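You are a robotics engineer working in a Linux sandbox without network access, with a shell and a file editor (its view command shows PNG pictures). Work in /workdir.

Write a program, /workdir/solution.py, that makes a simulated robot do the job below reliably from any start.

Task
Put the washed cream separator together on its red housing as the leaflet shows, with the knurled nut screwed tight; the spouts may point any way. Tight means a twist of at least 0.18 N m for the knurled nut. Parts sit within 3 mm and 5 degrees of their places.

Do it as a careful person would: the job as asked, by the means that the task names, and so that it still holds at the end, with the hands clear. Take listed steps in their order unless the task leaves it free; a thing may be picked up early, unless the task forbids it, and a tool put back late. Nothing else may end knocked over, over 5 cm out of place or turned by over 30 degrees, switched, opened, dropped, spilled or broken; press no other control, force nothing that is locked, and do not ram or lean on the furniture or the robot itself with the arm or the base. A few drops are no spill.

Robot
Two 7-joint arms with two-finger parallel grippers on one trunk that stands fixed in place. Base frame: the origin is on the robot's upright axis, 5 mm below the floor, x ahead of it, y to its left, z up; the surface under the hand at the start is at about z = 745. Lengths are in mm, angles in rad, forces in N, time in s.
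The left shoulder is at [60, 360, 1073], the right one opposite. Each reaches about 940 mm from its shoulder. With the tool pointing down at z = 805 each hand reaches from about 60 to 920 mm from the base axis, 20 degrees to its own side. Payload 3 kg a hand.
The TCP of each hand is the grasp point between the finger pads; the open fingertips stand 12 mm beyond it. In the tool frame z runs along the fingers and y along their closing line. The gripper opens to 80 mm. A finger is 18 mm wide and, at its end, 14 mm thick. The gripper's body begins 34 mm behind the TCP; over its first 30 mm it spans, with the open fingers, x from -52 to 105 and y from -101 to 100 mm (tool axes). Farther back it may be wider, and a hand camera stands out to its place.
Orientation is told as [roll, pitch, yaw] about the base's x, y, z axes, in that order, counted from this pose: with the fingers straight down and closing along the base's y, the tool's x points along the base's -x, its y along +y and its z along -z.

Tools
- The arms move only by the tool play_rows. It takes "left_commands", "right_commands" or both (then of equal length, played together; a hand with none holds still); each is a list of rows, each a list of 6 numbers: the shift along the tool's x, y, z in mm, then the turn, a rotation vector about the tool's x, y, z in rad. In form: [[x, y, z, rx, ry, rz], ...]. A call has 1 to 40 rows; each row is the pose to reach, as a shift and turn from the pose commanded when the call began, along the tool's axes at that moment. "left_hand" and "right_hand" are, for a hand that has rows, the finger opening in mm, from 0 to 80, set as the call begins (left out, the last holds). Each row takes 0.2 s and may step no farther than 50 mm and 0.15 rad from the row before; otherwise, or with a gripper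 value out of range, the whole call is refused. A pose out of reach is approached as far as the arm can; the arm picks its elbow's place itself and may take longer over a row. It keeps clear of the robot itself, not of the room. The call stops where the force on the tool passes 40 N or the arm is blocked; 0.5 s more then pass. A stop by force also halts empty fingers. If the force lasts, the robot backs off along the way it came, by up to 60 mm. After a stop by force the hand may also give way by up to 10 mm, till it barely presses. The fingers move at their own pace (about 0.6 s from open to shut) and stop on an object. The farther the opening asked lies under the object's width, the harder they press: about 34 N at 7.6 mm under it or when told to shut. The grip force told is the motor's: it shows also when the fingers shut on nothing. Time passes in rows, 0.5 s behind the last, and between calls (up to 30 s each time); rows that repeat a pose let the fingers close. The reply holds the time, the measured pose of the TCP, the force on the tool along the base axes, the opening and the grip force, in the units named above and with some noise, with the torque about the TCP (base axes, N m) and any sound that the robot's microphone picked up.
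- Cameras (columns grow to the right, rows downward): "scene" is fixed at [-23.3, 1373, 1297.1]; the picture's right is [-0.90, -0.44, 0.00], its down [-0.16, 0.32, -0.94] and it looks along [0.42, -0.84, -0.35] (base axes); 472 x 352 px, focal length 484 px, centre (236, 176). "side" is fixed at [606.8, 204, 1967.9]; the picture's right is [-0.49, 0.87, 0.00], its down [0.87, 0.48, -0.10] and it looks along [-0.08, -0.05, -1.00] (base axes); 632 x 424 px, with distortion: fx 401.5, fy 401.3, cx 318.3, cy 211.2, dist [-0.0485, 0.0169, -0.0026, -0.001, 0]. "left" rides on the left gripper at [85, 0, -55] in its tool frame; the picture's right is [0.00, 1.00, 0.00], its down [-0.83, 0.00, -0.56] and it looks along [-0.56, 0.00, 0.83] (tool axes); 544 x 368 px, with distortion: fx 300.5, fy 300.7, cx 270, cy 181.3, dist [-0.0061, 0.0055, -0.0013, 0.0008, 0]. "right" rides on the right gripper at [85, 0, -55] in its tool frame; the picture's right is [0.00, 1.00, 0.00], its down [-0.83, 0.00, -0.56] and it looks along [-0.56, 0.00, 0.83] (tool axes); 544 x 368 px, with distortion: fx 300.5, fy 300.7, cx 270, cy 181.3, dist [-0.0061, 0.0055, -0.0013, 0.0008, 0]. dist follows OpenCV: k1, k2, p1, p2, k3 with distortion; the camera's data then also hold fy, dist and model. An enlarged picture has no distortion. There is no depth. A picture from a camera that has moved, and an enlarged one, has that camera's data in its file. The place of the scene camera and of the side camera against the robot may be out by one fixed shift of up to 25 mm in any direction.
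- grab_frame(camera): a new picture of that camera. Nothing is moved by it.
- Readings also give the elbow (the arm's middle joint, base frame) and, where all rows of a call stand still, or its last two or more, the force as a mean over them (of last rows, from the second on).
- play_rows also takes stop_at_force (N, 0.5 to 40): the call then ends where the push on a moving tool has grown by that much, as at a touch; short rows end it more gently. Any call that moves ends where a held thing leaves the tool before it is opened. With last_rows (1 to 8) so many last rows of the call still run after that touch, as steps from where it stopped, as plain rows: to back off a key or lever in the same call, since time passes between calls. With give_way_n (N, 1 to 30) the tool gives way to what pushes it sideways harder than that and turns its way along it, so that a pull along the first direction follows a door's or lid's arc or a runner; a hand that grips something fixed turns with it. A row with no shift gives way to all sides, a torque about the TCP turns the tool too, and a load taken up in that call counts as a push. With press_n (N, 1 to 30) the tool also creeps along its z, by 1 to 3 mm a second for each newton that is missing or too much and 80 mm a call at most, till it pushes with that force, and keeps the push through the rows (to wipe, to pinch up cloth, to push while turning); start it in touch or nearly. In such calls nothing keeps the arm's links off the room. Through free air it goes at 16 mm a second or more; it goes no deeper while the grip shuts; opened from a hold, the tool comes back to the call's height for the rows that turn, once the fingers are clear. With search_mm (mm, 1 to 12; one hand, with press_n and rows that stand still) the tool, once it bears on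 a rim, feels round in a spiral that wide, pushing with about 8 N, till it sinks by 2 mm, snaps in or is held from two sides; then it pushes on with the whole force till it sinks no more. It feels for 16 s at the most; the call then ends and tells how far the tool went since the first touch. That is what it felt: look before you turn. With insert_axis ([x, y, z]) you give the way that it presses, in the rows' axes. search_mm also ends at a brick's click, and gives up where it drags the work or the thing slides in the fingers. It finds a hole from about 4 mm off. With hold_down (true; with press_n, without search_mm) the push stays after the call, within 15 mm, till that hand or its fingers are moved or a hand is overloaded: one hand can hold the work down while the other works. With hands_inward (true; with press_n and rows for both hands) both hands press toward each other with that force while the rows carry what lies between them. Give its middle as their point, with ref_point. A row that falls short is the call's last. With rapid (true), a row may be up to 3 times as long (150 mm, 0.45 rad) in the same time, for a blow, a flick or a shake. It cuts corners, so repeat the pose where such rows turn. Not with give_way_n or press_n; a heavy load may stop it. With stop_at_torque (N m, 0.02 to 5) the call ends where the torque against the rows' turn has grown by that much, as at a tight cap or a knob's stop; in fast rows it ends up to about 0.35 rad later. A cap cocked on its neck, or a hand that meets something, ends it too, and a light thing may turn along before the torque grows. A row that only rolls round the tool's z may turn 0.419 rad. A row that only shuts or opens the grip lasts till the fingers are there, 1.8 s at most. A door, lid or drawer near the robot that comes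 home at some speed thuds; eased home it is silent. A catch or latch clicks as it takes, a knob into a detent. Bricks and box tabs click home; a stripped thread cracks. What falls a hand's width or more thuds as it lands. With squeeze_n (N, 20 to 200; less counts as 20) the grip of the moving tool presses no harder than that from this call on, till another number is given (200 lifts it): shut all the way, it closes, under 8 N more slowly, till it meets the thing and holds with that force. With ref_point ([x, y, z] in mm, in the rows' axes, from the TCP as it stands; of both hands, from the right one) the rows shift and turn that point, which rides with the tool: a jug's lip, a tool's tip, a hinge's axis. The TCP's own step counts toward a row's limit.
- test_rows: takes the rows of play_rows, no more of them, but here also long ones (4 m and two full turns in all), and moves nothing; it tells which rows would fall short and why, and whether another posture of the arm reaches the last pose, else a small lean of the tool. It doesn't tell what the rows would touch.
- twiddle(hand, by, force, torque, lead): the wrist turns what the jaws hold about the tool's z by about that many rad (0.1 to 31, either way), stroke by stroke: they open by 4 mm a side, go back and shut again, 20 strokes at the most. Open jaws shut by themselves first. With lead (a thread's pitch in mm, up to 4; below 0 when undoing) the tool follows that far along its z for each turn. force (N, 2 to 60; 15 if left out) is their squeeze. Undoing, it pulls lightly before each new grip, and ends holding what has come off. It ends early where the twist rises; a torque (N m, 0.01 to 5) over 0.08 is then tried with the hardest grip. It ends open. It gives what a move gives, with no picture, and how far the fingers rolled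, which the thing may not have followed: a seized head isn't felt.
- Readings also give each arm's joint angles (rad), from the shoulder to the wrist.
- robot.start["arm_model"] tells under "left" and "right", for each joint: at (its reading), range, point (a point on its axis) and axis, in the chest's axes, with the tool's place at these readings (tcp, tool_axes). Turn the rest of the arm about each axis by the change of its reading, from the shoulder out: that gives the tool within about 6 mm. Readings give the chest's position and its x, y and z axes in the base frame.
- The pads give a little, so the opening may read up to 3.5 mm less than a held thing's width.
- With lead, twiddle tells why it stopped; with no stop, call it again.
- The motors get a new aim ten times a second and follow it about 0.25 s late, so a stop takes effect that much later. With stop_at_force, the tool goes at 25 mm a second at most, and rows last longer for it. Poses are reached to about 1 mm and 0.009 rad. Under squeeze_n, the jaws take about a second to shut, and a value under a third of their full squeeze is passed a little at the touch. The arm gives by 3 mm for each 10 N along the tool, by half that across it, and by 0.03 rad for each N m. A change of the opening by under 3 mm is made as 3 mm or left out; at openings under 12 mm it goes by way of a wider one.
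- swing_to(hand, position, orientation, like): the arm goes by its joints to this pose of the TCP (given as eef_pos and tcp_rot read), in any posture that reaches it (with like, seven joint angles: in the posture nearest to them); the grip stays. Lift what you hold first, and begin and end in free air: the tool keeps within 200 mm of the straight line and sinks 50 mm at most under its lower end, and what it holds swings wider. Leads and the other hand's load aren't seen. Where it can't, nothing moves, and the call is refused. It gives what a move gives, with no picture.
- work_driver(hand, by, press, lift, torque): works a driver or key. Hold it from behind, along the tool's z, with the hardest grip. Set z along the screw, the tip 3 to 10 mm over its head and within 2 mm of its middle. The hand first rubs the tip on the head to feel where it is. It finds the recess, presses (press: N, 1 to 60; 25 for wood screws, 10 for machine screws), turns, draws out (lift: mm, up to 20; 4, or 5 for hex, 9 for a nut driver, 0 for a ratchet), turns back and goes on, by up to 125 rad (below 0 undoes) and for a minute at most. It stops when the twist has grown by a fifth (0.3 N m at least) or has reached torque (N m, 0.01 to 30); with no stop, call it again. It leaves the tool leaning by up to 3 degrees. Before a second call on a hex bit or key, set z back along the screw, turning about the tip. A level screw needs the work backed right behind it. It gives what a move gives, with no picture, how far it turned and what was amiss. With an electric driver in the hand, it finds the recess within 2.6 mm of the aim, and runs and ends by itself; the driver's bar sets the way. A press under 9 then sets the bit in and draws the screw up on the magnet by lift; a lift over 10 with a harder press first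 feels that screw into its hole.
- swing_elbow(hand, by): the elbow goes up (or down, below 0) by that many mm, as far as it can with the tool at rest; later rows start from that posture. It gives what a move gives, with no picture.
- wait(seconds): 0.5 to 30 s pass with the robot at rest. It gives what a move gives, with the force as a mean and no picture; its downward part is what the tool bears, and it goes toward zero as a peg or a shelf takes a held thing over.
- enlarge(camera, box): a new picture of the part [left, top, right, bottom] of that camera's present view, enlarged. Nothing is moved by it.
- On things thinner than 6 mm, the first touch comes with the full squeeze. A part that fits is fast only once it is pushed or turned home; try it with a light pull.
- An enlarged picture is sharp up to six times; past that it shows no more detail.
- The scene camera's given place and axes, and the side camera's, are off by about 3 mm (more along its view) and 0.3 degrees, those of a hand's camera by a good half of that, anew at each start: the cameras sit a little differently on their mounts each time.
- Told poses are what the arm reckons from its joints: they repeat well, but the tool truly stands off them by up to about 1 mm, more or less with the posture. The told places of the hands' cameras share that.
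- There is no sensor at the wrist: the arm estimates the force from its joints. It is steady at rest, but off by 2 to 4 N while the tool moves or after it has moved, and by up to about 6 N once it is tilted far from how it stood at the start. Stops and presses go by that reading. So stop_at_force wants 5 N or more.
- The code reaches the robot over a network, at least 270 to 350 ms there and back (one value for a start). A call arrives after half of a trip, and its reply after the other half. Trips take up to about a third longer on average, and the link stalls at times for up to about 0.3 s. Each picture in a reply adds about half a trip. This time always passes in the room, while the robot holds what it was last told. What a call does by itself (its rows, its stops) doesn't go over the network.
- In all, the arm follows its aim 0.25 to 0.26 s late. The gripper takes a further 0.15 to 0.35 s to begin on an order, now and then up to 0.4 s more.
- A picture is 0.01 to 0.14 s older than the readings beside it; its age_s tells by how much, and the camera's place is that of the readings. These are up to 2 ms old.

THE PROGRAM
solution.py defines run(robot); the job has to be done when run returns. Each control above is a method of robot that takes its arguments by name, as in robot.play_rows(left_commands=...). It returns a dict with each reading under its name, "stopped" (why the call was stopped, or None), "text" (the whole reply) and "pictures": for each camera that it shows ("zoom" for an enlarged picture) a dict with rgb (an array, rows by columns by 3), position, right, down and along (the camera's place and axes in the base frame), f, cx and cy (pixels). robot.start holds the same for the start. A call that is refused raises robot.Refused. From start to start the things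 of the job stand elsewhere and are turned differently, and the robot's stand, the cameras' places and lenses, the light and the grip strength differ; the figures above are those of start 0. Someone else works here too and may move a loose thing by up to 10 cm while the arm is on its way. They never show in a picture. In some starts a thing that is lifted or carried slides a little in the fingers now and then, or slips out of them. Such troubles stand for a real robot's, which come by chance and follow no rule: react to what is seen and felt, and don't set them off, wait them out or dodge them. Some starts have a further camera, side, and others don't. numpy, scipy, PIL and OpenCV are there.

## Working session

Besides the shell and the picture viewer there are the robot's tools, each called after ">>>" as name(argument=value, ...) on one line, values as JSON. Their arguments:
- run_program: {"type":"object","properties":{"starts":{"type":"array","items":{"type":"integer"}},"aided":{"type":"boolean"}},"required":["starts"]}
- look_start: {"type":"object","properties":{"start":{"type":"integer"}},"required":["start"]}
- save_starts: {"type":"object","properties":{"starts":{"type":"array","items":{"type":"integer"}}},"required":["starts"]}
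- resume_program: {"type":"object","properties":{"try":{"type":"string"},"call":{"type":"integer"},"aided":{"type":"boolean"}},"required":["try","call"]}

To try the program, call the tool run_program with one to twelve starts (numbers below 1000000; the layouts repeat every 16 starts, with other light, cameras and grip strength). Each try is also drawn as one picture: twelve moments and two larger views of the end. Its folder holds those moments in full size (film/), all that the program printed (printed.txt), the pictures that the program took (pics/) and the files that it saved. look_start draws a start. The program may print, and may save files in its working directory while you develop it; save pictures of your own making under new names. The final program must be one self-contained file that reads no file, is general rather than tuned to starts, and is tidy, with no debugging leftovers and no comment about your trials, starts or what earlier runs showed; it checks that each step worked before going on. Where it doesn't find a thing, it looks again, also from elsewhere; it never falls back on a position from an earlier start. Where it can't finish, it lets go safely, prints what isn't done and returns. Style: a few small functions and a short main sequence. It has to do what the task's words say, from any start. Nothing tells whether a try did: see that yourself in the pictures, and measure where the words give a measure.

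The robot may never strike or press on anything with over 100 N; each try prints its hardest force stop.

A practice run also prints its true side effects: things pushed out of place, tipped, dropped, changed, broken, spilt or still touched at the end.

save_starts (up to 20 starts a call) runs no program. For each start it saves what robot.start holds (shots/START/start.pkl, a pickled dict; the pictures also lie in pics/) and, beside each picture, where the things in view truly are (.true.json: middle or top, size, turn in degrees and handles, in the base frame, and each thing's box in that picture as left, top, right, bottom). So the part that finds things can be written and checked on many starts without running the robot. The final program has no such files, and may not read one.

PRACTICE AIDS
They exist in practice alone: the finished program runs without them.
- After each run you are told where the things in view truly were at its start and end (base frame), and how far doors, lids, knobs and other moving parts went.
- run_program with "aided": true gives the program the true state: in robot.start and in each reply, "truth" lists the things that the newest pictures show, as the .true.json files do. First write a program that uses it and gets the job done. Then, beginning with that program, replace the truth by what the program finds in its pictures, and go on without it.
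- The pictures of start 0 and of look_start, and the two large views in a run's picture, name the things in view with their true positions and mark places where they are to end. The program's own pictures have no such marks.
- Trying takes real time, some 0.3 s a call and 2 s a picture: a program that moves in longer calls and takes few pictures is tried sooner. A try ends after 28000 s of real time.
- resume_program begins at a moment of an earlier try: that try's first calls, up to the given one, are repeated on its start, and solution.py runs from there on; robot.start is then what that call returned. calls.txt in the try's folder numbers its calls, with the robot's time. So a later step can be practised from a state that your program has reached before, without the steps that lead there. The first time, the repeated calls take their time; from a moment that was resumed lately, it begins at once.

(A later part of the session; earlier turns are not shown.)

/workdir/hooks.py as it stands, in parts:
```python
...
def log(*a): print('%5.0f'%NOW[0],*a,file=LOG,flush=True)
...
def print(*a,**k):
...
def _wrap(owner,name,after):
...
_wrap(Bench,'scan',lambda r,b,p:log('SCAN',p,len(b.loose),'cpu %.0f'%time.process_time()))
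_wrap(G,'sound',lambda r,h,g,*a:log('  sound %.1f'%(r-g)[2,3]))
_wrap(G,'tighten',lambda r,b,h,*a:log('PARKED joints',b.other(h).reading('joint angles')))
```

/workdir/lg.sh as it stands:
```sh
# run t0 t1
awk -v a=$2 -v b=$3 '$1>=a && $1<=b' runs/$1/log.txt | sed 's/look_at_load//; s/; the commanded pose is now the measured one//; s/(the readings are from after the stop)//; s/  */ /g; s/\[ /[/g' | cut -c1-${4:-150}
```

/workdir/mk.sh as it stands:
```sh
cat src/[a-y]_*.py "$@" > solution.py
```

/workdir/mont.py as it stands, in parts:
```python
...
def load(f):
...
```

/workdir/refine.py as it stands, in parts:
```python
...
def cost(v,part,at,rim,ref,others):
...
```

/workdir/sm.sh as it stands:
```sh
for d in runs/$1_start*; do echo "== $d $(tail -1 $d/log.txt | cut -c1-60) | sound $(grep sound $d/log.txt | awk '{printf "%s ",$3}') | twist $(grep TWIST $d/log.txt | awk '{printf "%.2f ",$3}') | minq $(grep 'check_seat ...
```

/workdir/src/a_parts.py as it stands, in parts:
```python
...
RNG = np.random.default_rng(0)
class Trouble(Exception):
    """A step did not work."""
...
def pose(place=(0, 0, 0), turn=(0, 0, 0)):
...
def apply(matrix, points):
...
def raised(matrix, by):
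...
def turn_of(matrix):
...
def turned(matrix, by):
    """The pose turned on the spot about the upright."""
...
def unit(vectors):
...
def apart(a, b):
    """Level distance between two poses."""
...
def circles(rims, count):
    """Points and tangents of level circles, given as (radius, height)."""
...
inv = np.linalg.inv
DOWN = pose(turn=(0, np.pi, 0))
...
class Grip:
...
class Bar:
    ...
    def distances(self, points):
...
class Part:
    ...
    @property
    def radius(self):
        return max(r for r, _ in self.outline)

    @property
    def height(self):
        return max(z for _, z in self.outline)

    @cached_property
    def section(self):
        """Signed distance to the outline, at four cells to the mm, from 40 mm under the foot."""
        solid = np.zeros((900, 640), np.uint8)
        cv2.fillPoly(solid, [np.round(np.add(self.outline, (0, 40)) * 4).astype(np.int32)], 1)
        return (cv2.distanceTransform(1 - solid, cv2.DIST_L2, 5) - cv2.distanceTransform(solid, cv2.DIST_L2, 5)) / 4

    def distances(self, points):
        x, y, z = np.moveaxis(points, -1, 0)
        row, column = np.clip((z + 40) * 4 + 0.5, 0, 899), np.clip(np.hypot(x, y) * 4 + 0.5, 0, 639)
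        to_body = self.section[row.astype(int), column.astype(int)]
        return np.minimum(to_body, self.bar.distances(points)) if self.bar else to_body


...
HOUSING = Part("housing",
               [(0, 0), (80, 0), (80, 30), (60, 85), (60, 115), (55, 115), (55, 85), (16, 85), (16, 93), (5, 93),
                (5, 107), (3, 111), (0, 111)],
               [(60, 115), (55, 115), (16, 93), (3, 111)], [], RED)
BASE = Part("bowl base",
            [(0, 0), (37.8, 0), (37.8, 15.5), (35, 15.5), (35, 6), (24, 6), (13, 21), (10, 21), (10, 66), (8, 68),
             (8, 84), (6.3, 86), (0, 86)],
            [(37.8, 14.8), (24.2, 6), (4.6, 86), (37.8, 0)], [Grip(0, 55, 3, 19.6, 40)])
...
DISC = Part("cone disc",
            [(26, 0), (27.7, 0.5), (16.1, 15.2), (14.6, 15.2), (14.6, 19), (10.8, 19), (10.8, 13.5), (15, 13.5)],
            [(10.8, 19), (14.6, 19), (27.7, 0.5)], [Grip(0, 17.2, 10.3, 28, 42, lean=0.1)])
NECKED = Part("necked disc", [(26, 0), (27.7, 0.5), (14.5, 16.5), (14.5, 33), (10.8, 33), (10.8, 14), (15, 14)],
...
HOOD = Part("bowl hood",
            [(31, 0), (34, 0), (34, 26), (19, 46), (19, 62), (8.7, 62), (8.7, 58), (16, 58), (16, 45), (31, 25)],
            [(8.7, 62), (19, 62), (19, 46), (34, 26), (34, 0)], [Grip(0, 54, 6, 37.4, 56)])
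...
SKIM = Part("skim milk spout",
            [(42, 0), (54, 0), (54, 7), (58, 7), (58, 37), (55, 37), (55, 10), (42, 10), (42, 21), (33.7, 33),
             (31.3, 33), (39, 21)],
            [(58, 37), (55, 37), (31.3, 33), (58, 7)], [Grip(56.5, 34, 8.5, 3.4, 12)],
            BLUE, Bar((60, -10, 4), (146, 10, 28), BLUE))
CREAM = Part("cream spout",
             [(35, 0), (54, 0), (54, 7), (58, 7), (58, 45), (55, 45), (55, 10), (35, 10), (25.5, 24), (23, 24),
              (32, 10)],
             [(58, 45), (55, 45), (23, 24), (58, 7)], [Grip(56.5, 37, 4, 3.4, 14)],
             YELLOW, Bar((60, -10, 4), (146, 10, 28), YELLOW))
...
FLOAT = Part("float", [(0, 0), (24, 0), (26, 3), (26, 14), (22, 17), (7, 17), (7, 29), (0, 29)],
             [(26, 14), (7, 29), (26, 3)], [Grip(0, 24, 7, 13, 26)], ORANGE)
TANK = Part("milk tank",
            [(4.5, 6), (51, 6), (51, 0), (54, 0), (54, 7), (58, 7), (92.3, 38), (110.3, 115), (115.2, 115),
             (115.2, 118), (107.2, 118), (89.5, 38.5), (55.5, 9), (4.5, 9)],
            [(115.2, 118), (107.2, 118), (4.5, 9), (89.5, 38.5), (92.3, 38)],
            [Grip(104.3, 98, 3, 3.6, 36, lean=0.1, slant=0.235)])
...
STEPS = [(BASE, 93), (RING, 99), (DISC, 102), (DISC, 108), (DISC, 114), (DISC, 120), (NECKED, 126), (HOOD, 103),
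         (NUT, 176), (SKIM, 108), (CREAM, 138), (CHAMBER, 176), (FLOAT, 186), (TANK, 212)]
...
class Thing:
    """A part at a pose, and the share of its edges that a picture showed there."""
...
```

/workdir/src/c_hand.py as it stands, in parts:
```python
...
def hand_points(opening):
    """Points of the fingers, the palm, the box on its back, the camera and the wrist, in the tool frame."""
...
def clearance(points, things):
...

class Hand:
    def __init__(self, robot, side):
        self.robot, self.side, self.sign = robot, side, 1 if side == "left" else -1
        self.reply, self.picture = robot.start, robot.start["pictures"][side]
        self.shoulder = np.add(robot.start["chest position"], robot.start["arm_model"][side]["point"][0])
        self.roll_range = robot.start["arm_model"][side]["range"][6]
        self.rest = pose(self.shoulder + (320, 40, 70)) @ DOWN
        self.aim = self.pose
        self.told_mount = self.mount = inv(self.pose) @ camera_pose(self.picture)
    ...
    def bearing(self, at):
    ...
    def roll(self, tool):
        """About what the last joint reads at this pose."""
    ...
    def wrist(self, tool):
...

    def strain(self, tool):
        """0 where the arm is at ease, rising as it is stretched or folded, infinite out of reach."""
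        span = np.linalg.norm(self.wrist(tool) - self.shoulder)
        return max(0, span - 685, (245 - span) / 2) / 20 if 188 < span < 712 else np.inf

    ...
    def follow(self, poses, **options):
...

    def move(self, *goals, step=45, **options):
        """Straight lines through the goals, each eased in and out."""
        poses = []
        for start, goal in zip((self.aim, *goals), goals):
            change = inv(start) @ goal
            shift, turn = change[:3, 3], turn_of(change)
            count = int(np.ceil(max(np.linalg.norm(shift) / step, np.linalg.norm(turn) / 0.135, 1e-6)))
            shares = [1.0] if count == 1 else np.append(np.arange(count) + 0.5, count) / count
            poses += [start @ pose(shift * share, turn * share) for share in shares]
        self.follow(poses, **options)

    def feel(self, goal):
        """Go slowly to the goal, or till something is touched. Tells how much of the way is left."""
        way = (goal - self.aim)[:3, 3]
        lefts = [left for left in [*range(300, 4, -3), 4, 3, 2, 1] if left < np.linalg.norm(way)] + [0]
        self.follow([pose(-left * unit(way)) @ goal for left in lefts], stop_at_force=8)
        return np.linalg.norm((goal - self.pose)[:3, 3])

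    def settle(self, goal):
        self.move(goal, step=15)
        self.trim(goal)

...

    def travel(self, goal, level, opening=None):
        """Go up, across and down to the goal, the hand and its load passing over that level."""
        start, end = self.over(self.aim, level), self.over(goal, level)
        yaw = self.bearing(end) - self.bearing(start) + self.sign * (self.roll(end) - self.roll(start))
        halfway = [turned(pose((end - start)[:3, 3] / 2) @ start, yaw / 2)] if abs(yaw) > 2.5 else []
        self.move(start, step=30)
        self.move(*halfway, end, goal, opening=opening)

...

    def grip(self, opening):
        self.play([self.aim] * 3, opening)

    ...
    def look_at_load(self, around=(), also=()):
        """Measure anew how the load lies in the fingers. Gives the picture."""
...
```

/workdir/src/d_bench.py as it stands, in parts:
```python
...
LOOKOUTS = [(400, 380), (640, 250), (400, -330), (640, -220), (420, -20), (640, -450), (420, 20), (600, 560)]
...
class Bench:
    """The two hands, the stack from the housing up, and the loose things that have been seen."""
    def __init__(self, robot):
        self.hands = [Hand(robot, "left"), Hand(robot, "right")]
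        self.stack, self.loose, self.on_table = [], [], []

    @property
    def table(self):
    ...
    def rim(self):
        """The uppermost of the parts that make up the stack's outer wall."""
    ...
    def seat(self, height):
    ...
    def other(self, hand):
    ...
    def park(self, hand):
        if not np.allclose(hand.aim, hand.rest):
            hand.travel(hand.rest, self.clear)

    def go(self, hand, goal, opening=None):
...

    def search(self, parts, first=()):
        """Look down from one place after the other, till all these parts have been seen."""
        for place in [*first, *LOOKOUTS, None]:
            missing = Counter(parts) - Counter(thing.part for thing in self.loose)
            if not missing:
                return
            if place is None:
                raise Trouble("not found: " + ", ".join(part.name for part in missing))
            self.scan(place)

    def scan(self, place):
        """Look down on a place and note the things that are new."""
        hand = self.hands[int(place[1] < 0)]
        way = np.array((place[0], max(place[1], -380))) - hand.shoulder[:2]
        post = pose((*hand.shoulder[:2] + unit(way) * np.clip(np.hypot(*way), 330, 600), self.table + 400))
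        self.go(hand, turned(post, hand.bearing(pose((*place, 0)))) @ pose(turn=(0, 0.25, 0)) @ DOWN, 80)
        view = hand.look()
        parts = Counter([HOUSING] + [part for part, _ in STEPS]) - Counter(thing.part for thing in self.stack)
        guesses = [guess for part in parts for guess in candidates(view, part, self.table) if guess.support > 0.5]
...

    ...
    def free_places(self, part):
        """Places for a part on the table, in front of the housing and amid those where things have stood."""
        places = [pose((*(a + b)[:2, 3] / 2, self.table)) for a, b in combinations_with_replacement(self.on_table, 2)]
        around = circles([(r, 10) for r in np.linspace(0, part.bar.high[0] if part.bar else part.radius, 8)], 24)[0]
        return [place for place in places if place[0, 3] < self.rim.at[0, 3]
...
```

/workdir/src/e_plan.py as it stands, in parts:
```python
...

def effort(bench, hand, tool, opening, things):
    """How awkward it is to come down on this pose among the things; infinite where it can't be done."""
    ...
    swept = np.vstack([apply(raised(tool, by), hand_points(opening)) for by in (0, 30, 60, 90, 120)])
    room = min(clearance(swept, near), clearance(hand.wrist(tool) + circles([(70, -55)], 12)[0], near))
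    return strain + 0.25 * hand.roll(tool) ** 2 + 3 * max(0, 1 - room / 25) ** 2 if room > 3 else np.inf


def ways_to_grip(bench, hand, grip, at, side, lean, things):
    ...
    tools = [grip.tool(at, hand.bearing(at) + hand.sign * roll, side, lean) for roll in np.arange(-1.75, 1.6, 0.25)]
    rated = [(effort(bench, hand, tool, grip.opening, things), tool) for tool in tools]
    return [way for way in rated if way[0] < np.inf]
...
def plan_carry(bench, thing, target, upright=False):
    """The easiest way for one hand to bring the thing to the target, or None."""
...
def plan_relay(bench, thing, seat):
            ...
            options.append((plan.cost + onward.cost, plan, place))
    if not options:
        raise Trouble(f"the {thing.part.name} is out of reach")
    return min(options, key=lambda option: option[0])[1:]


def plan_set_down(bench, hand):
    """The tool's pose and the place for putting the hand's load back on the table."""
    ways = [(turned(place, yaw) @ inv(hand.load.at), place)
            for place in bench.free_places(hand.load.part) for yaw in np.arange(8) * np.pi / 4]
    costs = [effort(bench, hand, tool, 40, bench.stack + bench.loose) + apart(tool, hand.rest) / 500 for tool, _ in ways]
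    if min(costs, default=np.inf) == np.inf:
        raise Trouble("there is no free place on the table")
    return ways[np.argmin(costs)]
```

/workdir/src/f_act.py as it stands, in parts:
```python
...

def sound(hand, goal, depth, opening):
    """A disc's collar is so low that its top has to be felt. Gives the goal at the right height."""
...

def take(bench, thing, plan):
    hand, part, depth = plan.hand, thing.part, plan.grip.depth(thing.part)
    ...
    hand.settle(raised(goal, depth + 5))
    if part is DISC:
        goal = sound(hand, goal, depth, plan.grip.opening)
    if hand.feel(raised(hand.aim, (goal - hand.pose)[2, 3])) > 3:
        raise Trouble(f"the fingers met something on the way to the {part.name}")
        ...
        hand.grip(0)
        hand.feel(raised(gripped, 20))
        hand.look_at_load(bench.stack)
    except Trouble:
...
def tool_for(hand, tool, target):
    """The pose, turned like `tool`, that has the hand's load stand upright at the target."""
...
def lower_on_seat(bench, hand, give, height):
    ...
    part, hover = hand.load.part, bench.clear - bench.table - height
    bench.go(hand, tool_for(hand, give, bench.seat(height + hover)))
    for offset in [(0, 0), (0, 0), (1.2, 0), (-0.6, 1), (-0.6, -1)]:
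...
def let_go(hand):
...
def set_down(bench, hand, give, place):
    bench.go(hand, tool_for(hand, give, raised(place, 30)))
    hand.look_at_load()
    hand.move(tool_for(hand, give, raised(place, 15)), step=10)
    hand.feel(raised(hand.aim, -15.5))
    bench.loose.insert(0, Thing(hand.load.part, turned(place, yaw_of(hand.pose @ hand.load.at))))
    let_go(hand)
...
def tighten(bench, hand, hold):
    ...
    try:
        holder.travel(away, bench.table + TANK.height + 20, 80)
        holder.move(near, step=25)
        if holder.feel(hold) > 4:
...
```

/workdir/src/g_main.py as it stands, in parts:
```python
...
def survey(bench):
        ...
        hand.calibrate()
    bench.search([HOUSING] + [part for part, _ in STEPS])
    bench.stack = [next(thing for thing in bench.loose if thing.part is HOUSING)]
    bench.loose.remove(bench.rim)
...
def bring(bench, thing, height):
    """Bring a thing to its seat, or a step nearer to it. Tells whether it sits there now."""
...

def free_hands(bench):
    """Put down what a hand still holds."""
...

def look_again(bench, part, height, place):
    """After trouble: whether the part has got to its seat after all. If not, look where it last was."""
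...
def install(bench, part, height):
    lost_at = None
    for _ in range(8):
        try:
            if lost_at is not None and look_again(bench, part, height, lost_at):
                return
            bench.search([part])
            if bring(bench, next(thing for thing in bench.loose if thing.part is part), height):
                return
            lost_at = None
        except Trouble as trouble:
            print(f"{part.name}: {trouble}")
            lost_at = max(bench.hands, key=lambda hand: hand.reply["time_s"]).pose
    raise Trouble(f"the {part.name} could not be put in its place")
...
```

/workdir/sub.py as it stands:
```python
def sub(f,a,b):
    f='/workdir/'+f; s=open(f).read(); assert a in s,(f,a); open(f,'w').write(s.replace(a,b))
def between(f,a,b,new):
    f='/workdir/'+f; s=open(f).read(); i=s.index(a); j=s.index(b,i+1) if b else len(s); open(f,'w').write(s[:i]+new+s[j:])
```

View /workdir/runs/020_start4/film.png

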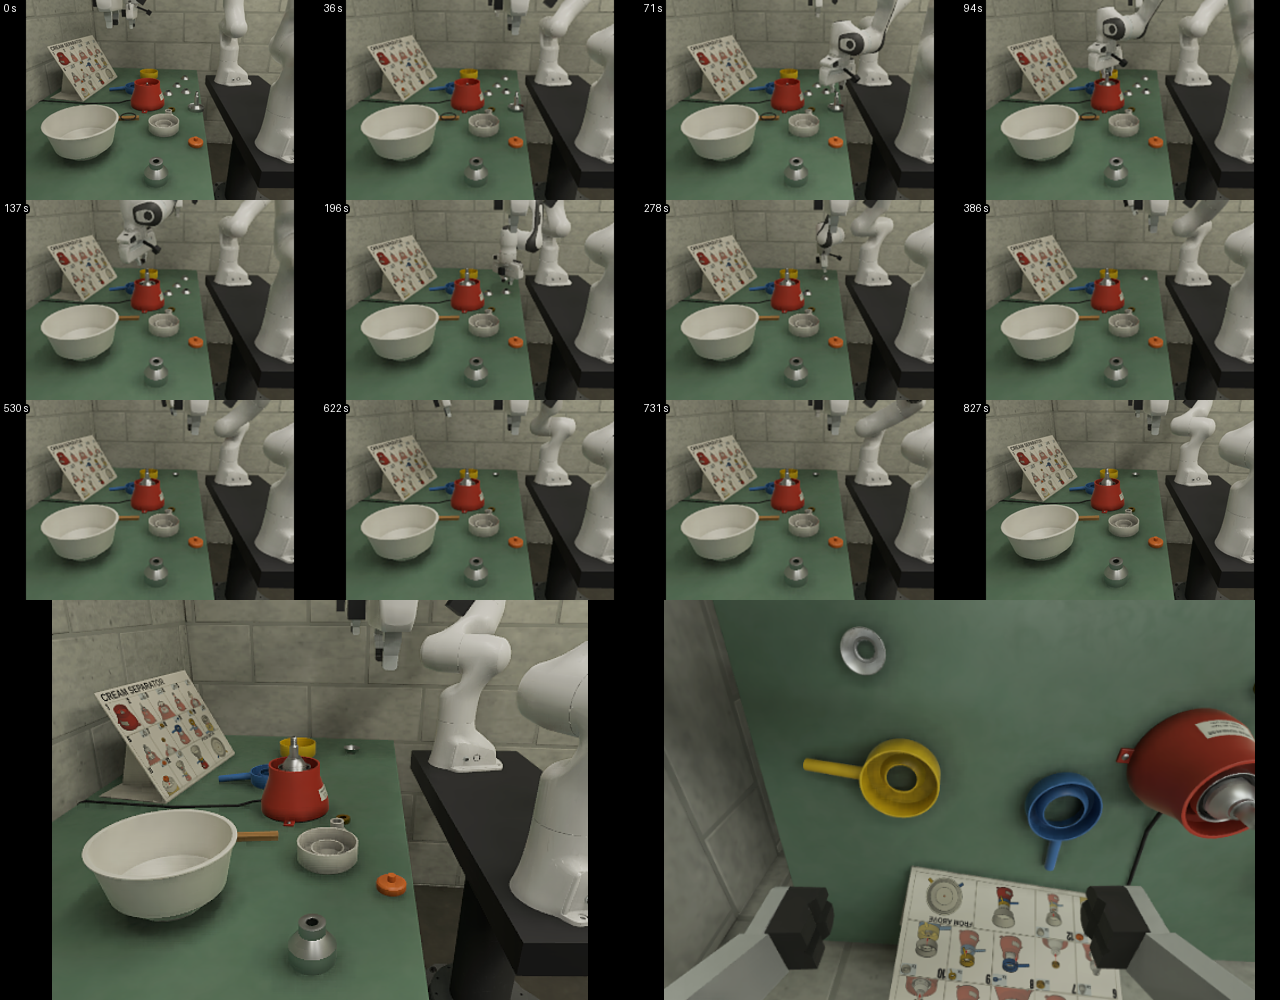

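```bash
cd /workdir; cat > st1.py <<'EOF'
import re,glob,numpy as np,sys
np.set_printoptions(precision=1,suppress=True,linewidth=200)
def vec(s): return np.array(s.split(),float)
R=re.compile(r'\s*(\d+)\s+v(\d+) (\S+) (.*?) \[(.*?)\] tilt (\S+) d \[(.*?)\] q (\S+) op (\S+)')
def fits(f):
    for l in open(f):
        m=R.match(l)
        if m: yield dict(t=int(m[1]),v=int(m[2]),who=m[3],part=m[4],at=vec(m[5]),tilt=float(m[6]),d=vec(m[7]),q=float(m[8]),op=float(m[9]),l=l)
        else: yield dict(who='',l=l,part='')
if __name__=='__main__':
  A=[]
  for f in sorted(glob.glob('runs/0[12][09]_start*/log.txt')):
    table=None
    for r in fits(f):
        if r['who']=='follow_rim<measure_stack' and table is None: table=r['at'][2]
        if r['who']=='approach<take': z=r['at'][2]
        if ' sound' in r['l']:
            s=float(r['l'].split()[-1])
            if s<2.9: A.append((s,z+s-table))
        if r['who'].startswith('look_at_load') and (np.linalg.norm(r['d'])>2.2 or r['tilt']>3) and r['q']>.7: print(f[5:16],r['t'],r['who'][13:],r['part'],r['d'],r['tilt'],r['q'],r['op'])
  A=np.array(A); print(len(A),A.mean(0),A.std(0).round(2).tolist(),A.mean(1).std(),A.min(0),A.max(0),A.mean(1).min(),A.mean(1).max())
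EOF
python st1.py
```

```text
019_start1/ 382 take cone disc [-3.1  1.  -1.5] 0.2 0.94 27.6
019_start2/ 114 take rubber ring [-2.   1.4  1.5] 1.3 0.95 5.0
019_start6/ 194 lower_on_seat rubber ring [-1.9 -0.   1.3] 1.1 0.9 4.9
020_start10 444 line_up necked disc [-0.3 -0.1 -2.7] 0.6 0.92 27.8
020_start11 146 take rubber ring [-1.6 -0.1  1.1] 4.9 1.0 5.0
020_start12 958 take milk tank [-2.6 -0.5  0.1] 0.6 0.92 3.4
020_start13 224 line_up cone disc [-0.1 -0.2 -2.3] 0.2 0.92 27.5
020_start13 392 lower_on_seat cone disc [-1.  -0.9 -0.2] 6.9 0.71 28.0
020_start13 782 take cream spout [ 0.6 -0.6 -9.1] 0.4 0.99 3.5
020_start15 131 take rubber ring [-1.9 -0.3  3.8] 7.2 0.93 5.5
020_start15 826 line_up float chamber [-0.3  0.2 -5.5] 0.5 0.93 3.1
020_start3/ 896 take milk tank [ 3.2  1.5 -0.2] 1.0 0.93 2.9
020_start4/ 131 lower_on_seat rubber ring [-0.3 -0.2 -3.3] 2.5 0.99 5.4
020_start5/ 130 take rubber ring [-1.4  1.1  1.6] 1.7 0.96 5.5
020_start5/ 864 lower_on_seat float [ 3.  -2.6 -2. ] 1.5 0.86 13.0
020_start5/ 893 take milk tank [ 1.9  1.3 -0.4] 0.3 0.97 3.4
020_start7/ 149 take rubber ring [-0.5  0.5  4.2] 8.7 0.92 5.2
66 [1.1 0.9] [0.42, 0.61] 0.48938045295237326 [0.6 0.1] [2.  3.1] 0.35000000000001136 2.5000000000000115
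```

```bash
cd /workdir; for d in runs/019* runs/020*; do echo $d $(grep -h "TWIST\|PARKED" $d/log.txt | sed 's/.*joints//; s/  */ /g'); done; python -c "
import pickle;d=pickle.load(open('shots/0/start.pkl','rb'));m=d['arm_model']
for s in m: print(s,m[s]['range'],m[s]['at'])
print(m['right']['point'],m['right']['axis'],m['right']['tcp'])
print([s for s in range(33) if 'side' in pickle.load(open(f'shots/{s}/start.pkl','rb'))['pictures']])"
```

```text
runs/019_start0 [ 0.4 0.4 -0.4 2.4 1.7 1.3 -2.7]
runs/019_start1 [-1.6 -0.6 2.1 2.5 2.2 1.4 -2.6]
runs/019_start2 [ 2.7 -1.5 -1.9 1.7 -0. 0.1 -1.5]
runs/019_start6 [ 2.6 -1.6 -1.9 1.6 -0.3 0.3 -1.4]
runs/020_start10 [ 2.7 -1.4 -2. 1.6 0.3 0.2 -1.8] [ 0.2 -0.8 -0.3 2.6 -0.2 1.4 0.1]
runs/020_start11
runs/020_start12 [ 0.5 0.9 -0.2 1.5 1.8 1. -2.3] [-0.1 -0.8 -0. 2.6 -0. 1.3 -0.1]
runs/020_start13 [ 2.4 -1.4 -1.9 2.4 0.2 -0.2 -1.8] [ 0.1 -0.8 -0.2 2.6 -0.1 1.3 -0. ]
runs/020_start14 [ 2.9 -1.4 -2.1 2. -0.5 -0.3 -0.9] [ 0.5 -0.9 -0.5 2.5 -0.4 1.4 0.3]
runs/020_start15 [ 0.7 1.1 -0.6 1.3 2. 1.2 -2.1] [ 0.3 -0.8 -0.2 2.6 -0.1 1.3 0.2]
runs/020_start3 [ 2.9 -1.5 -1.9 1.5 -0.1 0.2 -1.5] [ 0.4 -0.8 -0.4 2.6 -0.3 1.4 0.2]
runs/020_start4
runs/020_start5 [ 2.4 -1.4 -1.9 2.2 0.4 -0.1 -1.9] [ 0.1 -0.8 -0.1 2.6 -0.1 1.3 -0. ]
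runs/020_start7
runs/020_start8 [ 0.8 0.9 -0.4 1.4 1.9 1. -2.2] [ 0.2 -0.8 -0. 2.6 -0. 1.3 0.1]
runs/020_start9 [ 0.6 0.8 -0.4 1.7 1.9 1.1 -2.4] [-0.1 -0.8 -0. 2.6 -0. 1.3 -0.1]
left [[-2.86234, 2.86234], [-1.72788, 1.72788], [-2.86234, 2.86234], [0.10472, 3.03687], [-2.86234, 2.86234], [-0.57596, 3.12414], [-3.64774, 2.07694]] [0.11711, -0.25255, 0.10263, 2.43072, 0.03072, 0.96255, 0.19722]
right [[-2.86234, 2.86234], [-1.72788, 1.72788], [-2.86234, 2.86234], [0.10472, 3.03687], [-2.86234, 2.86234], [-0.57596, 3.12414], [-3.64774, 2.07694]] [0.1946, 0.10716, 0.09599, 1.91794, -0.01187, 1.11649, 0.29356]
[[60.0, -360.0, 0.0], [60.0, -360.0, 0.0], [93.1, -353.5, 314.2], [171.7, -329.9, 305.4], [536.8, -220.0, 211.3], [536.8, -220.0, 211.3], [621.1, -194.4, 104.3]] [[0.0, 0.0, 1.0], [-0.1933, 0.9811, 0.0], [0.1049, 0.0207, 0.9943], [-0.2859, 0.9582, 0.0102], [0.86, 0.2613, -0.4383], [-0.2909, 0.9568, -0.0004], [0.0006, -0.0002, -1.0]] [621.2, -194.4, 4.3]
[0, 1, 2, 3, 4, 5, 6, 7, 8, 9, 10, 11, 12, 13, 14, 15, 16, 17, 18, 19, 20, 21, 22, 23, 24, 25, 26, 27, 28, 29, 30, 31, 32]
```

```bash
cd /workdir; cp -r src old/src2; cat > e1.py <<'EOF'
from sub import *
sub('src/a_parts.py',"Grip(0, 17.2, 10.3, 28, 42, lean=0.1)","Grip(0, 18, 10.6, 28, 42, lean=0.1)")
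sub('src/a_parts.py',"Grip(0, 24, 7, 13, 26)","Grip(0, 24, 7, 13, 21)")
between('src/f_act.py',"def sound(","def take(","")
sub('src/f_act.py',"""    if part is DISC:
        goal = sound(hand, goal, depth, plan.grip.opening)
""","")
sub('hooks.py',"_wrap(G,'sound',lambda r,h,g,*a:log('  sound %.1f'%(r-g)[2,3]))\n","")
between('src/c_hand.py',"    def move(self","    def settle(",'''    def move(self, *goals, step=45, **options):
        self.follow(lines([self.aim, *goals], step), **options)

    def feel(self, goal):
        """Go slowly to the goal, or till something is touched. Tells how much of the way is left."""
        way, start = (goal - self.aim)[:3, 3], self.pose
        lefts = [left for left in [*range(300, 4, -4), 4, 3, 2, 1] if left < np.linalg.norm(way)] + [0]
        self.follow([pose(-left * unit(way)) @ goal for left in lefts], stop_at_force=8)
        return (way - (self.pose - start)[:3, 3]) @ unit(way)

''')
between('src/c_hand.py',"    def travel(self","    def grip(",'''    def anchor(self):
        """In free air: bring the reckoned aim back to the measured pose, so that errors don't add up."""
        error = inv(self.aim) @ self.pose
        self.aim = self.aim @ pose(error[:3, 3], turn_of(error) / 3)

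    def route(self, start, end):
        """Corners of the way between two poses, such that the wrist rolls within its range."""
        yaw = self.bearing(end) - self.bearing(start) + self.sign * (self.roll(end) - self.roll(start))
        halfway = [turned(pose((end - start)[:3, 3] / 2) @ start, yaw / 2)] if abs(yaw) > 2.5 else []
        return [start, *halfway, end]

    def travel(self, goal, level, opening=None):
        """Go up, across and down to the goal, the hand and its load passing over that level."""
        start, *corners = self.route(self.over(self.aim, level), self.over(goal, level))
        if not np.allclose(start, self.aim):
            self.move(start, step=30)
        self.move(*corners, goal, opening=opening)
        self.anchor()

    def points(self):
        """Points of the hand and its load, in the tool frame."""
        load = [apply(self.load.at, self.load.part.points)] if self.load else []
        return np.vstack([hand_points(40), *load])

    def over(self, tool, level):
        return raised(tool, max(0, level - apply(tool, self.points())[:, 2].min()))

''')
sub('src/c_hand.py',"class Hand:",'''def lines(corners, step):
    """Poses along straight lines from corner to corner, each line eased in and out."""
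    poses = []
    for start, goal in zip(corners, corners[1:]):
        change = inv(start) @ goal
        shift, turn = change[:3, 3], turn_of(change)
        count = int(np.ceil(max(np.linalg.norm(shift) / step, np.linalg.norm(turn) / 0.135, 1e-6)))
        shares = [1.0] if count == 1 else np.append(np.arange(count) + 0.5, count) / count
        poses += [start @ pose(shift * share, turn * share) for share in shares]
    return poses


class Hand:''')
sub('src/a_parts.py',"""    @cached_property
    def section(""",'''    @cached_property
    def points(self):
        pipe = [np.linspace(self.bar.low, np.multiply(self.bar.high, (1, 1, 0)), 8)] if self.bar and not self.cord else []
        return np.vstack([circles(self.outline, 16)[0], *pipe])

    @cached_property
    def section(''')
sub('src/d_bench.py',"        if not np.allclose(hand.aim, hand.rest):","        if np.linalg.norm(hand.aim - hand.rest) > 12:")
sub('src/d_bench.py',"    def search(self",'''    def skim(self, hand, tool):
        """The pose at the least height at which the hand and its load keep clear of everything."""
        tool = hand.over(raised(tool, -500), self.table + 22)
        points = np.vstack([apply(tool, hand.points()), hand.wrist_points(tool)])
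        near = [thing for thing in self.stack + self.loose if apart(thing.at, tool) < 400]
        lifts = [next((lift + 8 for lift in np.arange(thing.top - self.table, -8, -8)
                       if thing.distances(points + (0, 0, lift)).min() < 18), 0) for thing in near]
        return raised(tool, max([0, *lifts]))

    def carry(self, hand, goal):
        """Take the load to the goal low over whatever lies on the way, so that it cannot fall far."""
        path = [self.skim(hand, tool) for tool in [hand.aim, *lines(hand.route(hand.aim, goal), 30)]]
        heights = [tool[2, 3] for tool in path]
        path = [raised(tool, max(heights[max(i - 1, 0):i + 2]) - heights[i]) for i, tool in enumerate(path)]
        hand.move(*path[:-1], goal, step=35)
        hand.anchor()

    def search(self''')
sub('src/c_hand.py',"    def strain(self",'''    def wrist_points(self, tool):
        return self.wrist(tool) + circles([(70, -55)], 12)[0]

    def strain(self''')
sub('src/e_plan.py',"clearance(hand.wrist(tool) + circles([(70, -55)], 12)[0], near)","clearance(hand.wrist_points(tool), near)")
sub('src/f_act.py',"    bench.go(hand, tool_for(hand, give, bench.seat(height + hover)))","    bench.carry(hand, tool_for(hand, give, bench.seat(height + hover)))")
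sub('src/f_act.py',"""    bench.go(hand, tool_for(hand, give, raised(place, 30)))
    hand.look_at_load()
    hand.move(tool_for(hand, give, raised(place, 15)), step=10)
    hand.feel(raised(hand.aim, -15.5))
""","""    bench.carry(hand, tool_for(hand, give, raised(place, 22)))
    hand.look_at_load()
    hand.feel(tool_for(hand, give, place))
""")
sub('src/f_act.py',"""        holder.travel(away, bench.table + TANK.height + 20, 80)
""","""        behind = hold @ pose((0, 0, -340))
        for goal in (pose(behind[:3, 3] - (0, 0, 100), (0, 0, holder.bearing(behind))) @ DOWN, away):
            holder.travel(goal, bench.table + TANK.height + 20, 80)
""")
sub('src/c_hand.py',"        self.follow([pose(-left * unit(way)) @ goal for left in lefts], stop_at_force=8)","        self.move(*[pose(-left * unit(way)) @ goal for left in lefts], stop_at_force=8)")
sub('src/f_act.py',"        hand.feel(raised(gripped, 20))\n","        hand.move(raised(gripped, 22), step=5, stop_at_force=15)\n")
between('src/g_main.py',"def free_hands(","def look_again(",'''def free_hand(bench, hand):
    """Put down what the hand still holds. Over the stack, fingers that have lost it may have shut on the shaft."""
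    with suppress(Trouble):
        hand.look_at_load(bench.stack)
        set_down(bench, hand, *plan_set_down(bench, hand))
    with suppress(Trouble):
        if hand.load and hand.opening > 1.5 and apart(hand.aim, bench.rim.at) > 40:
            hand.feel(raised(hand.aim, bench.table + 12 - hand.aim[2, 3]))
    if hand.load:
        let_go(hand)


def free_hands(bench):
    for hand in bench.hands:
        if hand.load:
            free_hand(bench, hand)


''')
sub('src/g_main.py',"""    lost_at = None
    for _ in range(8):
        try:
            if lost_at is not None and look_again(bench, part, height, lost_at):
                return
            bench.search([part])
            if bring(bench, next(thing for thing in bench.loose if thing.part is part), height):
                return
            lost_at = None
""","""    lost_at = None
    for bench.tries in range(10):
        try:
            if lost_at is not None and look_again(bench, part, height, lost_at):
                return
            if not bench.search([part]):
                break
            things = [thing for thing in bench.loose if thing.part is part]
            if bring(bench, min(things, key=lambda thing: apart(thing.at, bench.rim.at)), height):
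                return
            lost_at = None
""")
sub('src/g_main.py',"""    bench.search([HOUSING] + [part for part, _ in STEPS])
""","""    if not bench.search([HOUSING] + [part for part, _ in STEPS]) and not bench.search([HOUSING]):
        raise Trouble("the housing is not to be seen")
""")
between('src/d_bench.py',"    def search(self","    def scan(",'''    def search(self, parts):
        """Look down from one place after the other. Tells whether all these parts have been seen."""
        places = list(LOOKOUTS)
        while Counter(parts) - Counter(thing.part for thing in self.loose):
            if not places:
                return False
            self.scan(places.pop(0))
        return True

''')
sub('src/d_bench.py',"        self.stack, self.loose, self.on_table = [], [], []\n","        self.stack, self.loose, self.on_table = [], [], []\n        self.tries = 0      # how often the present step has been begun before\n")
sub('src/e_plan.py',"    rated = [(effort(bench, hand, tool, grip.opening, things), tool) for tool in tools]","    whim = 0.15 * min(bench.tries, 4)      # after a failure, another way should get its turn\n    rated = [(effort(bench, hand, tool, grip.opening, things) + whim * RNG.random(), tool) for tool in tools]")
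EOF
python e1.py; sh mk.sh hooks.py; sed -i 's/| sound .* | twist/| twist/' sm.sh; cat sm.sh | cut -c1-200; grep -B3 "way to the rubber" runs/020_start7/log.txt | cut -c1-140; sh lg.sh 020_start4 258 410 140 | grep "PLAN\|scan<look_again cone" | head -8
```

```text
for d in runs/$1_start*; do echo "== $d $(tail -1 $d/log.txt | cut -c1-60) | twist $(grep TWIST $d/log.txt | awk '{printf "%.2f ",$3}') | minq $(grep 'check_seat' $d/log.txt | sed 's/.* q //' | awk '{
  103 PLAN rubber ring [855.2  22.2] ('left', 'cost 7.86', 'rolls 0.21 -0.04', 'lean 0.47')
  114   v25 approach<take rubber ring [855.6  22.4 748.6] tilt 0.0 d [0.4 0.2 1.5] q 0.87 op 11.8
  119   feel left 3.1 [ 0.6 -0.3  3. ]  [-2.  -2.1  5.7]
  119 PRINT rubber ring: the fingers met something on the way to the rubber ring
 269 v39 scan<look_again cone disc [435.7 -118.1 748.6] tilt 0.0 d [2.1 1.4 -1. ] q 0.90 op 79.9
 269 PLAN cone disc [317.1 -384.7] ('right', 'cost 1.76', 'rolls 0.00 0.00', 'lean 0.10')
 291 v41 scan<look_again cone disc [316.7 -384.6 747.1] tilt 0.0 d [-0.1 1.1 -2.4] q 0.90 op 79.9
 291 PLAN cone disc [435.7 -118.1] ('right', 'cost 0.21', 'rolls 0.00 0.00', 'lean 0.00')
 340 PLAN cone disc [316.7 -384.6] ('right', 'cost 1.78', 'rolls 0.00 0.00', 'lean 0.10')
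 361 v48 scan<look_again cone disc [316.7 -385.1 747.2] tilt 0.0 d [0.6 0.5 -2.3] q 0.92 op 79.7
 361 v49 scan<look_again cone disc [834.9 -339.5 748.9] tilt 0.0 d [3.7 0.3 -0.6] q 0.27 op 79.7
 361 v50 scan<look_again cone disc [901.1 -203. 756.8] tilt 0.0 d [-5.5 -0.1 7.2] q 0.29 op 79.7
```

```bash
cd /workdir; sed -i 's/(goal - hand.pose)\[2, 3\])) > 3:/(goal - hand.pose)[2, 3])) > 4:/' src/f_act.py; sh mk.sh hooks.py; cat > t5.py <<'EOF'
from dev import *
from truth import things
class R: pass
def mkbench(s):
    r=R(); r.start=pickle.load(open(f'shots/{s}/start.pkl','rb')); b=Bench(r)
    BY={p.name:p for p,_ in STEPS}
    for t in things(s):
        if t['name'] in BY:
            p=BY[t['name']]; a=pose((*t['centre'][:2],t['foot_top_z'][0]),(0,0,np.radians(t['yaw'])))
            b.loose.append(Thing(p,a@pose((-44,0,0)) if p in(SKIM,CREAM) else a)); b.on_table.append(b.loose[-1].at)
    return b
if __name__=='__main__':
    b=mkbench(0); b.stack=[Thing(HOUSING,pose((552,190,744.4))),Thing(BASE,pose((552,190,837.4)))]
    for p,h in ((DISC,102),(HOOD,103),(CREAM,138),(TANK,212)):
        t=[t for t in b.loose if t.part is p][-1]; t0=time.time(); pl=plan_carry(b,t,b.seat(h)); t1=time.time(); H=pl.hand
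        b.loose.remove(t); H.load=Thing(p,inv(pl.take)@t.at); H.aim=raised(pl.take,22)
        H.follow=lambda ps,**k:print(p.name,[int((q@H.load.at)[2,3]-b.table) for q in ps]); b.carry(H,raised(pl.give,b.clear-b.table-h)); print(t1-t0,time.time()-t1)
        t1=time.time(); print(plan_set_down(b,H)[1][:3,3],time.time()-t1); H.load=None
EOF
python t5.py
```

```text
cone disc [21, 25, 41, 41, 41, 41, 41, 22, 21, 21, 21, 26, 36, 55, 64, 77, 100, 124, 136, 136, 153, 184, 200, 200, 201, 198]
0.2401275634765625 0.08319783210754395
[ 452.  -292.   744.4] 0.10994672775268555
bowl hood [22, 22, 22, 22, 35, 51, 51, 51, 65, 65, 65, 65, 65, 65, 65, 77, 101, 125, 137, 137, 153, 185, 201, 201, 201, 198]
0.1738271713256836 0.06785368919372559
[401.5 590.5 744.4] 0.08829927444458008
cream spout [21, 21, 26, 34, 40, 53, 59, 59, 72, 98, 124, 136, 136, 153, 184, 200, 200, 200, 200, 201, 201, 201, 201, 198]
1.3219046592712402 0.05415678024291992Traceback (most recent call last):
  File "/workdir/t5.py", line 18, in <module>
    t1=time.time(); print(plan_set_down(b,H)[1][:3,3],time.time()-t1); H.load=None
                          ~~~~~~~~~~~~~^^^^^
  File "<string>", line 799, in plan_set_down
dev.Trouble: there is no free place on the table
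```

```bash
cd /workdir; cat > e1.py <<'EOF'
from sub import *
sub('src/d_bench.py',"np.linspace(0, part.bar.high[0] if part.bar else part.radius, 8)","np.linspace(0, part.radius, 6)")
between('src/e_plan.py',"def plan_set_down(",None,'''def plan_set_down(bench, hand):
    """The tool's pose and the place for putting the hand's load back on the table."""
    part, things, ways = hand.load.part, bench.stack + bench.loose, []
    for place, yaw in product(bench.free_places(part), np.arange(8) * np.pi / 4):
        tool = turned(place, yaw) @ inv(hand.load.at)
        if clearance(apply(turned(place, yaw), part.points), things) > 20:
            ways.append((effort(bench, hand, tool, 40, things) + apart(tool, hand.rest) / 500, tool, place))
    return cheapest(ways, "there is no free place on the table")


''')
sub('src/e_plan.py',"""    if not options:
        raise Trouble(f"the {thing.part.name} is out of reach")
    return min(options, key=lambda option: option[0])[1:]
""","""    return cheapest(options, f"the {thing.part.name} is out of reach")
""")
sub('src/e_plan.py',"def effort(",'''def cheapest(options, complaint):
    """The best of the options, each of which begins with its cost."""
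    cost, *option = min(options, key=lambda option: option[0], default=[np.inf])
    if cost == np.inf:
        raise Trouble(complaint)
    return option


def effort(''')
EOF
python e1.py; sh mk.sh hooks.py; python t5.py | tail -4
```

```text
[ 452.  -292.   744.4] 0.11765003204345703
milk tank [22, 22, 22, 22, 21, 24, 25, 41, 73, 89, 88, 88, 97, 113, 121, 137, 143, 155, 161, 170, 190, 200, 201, 201, 200, 199]
0.15195679664611816 0.06212878227233887
[348.  665.  744.4] 0.03318381309509277
```

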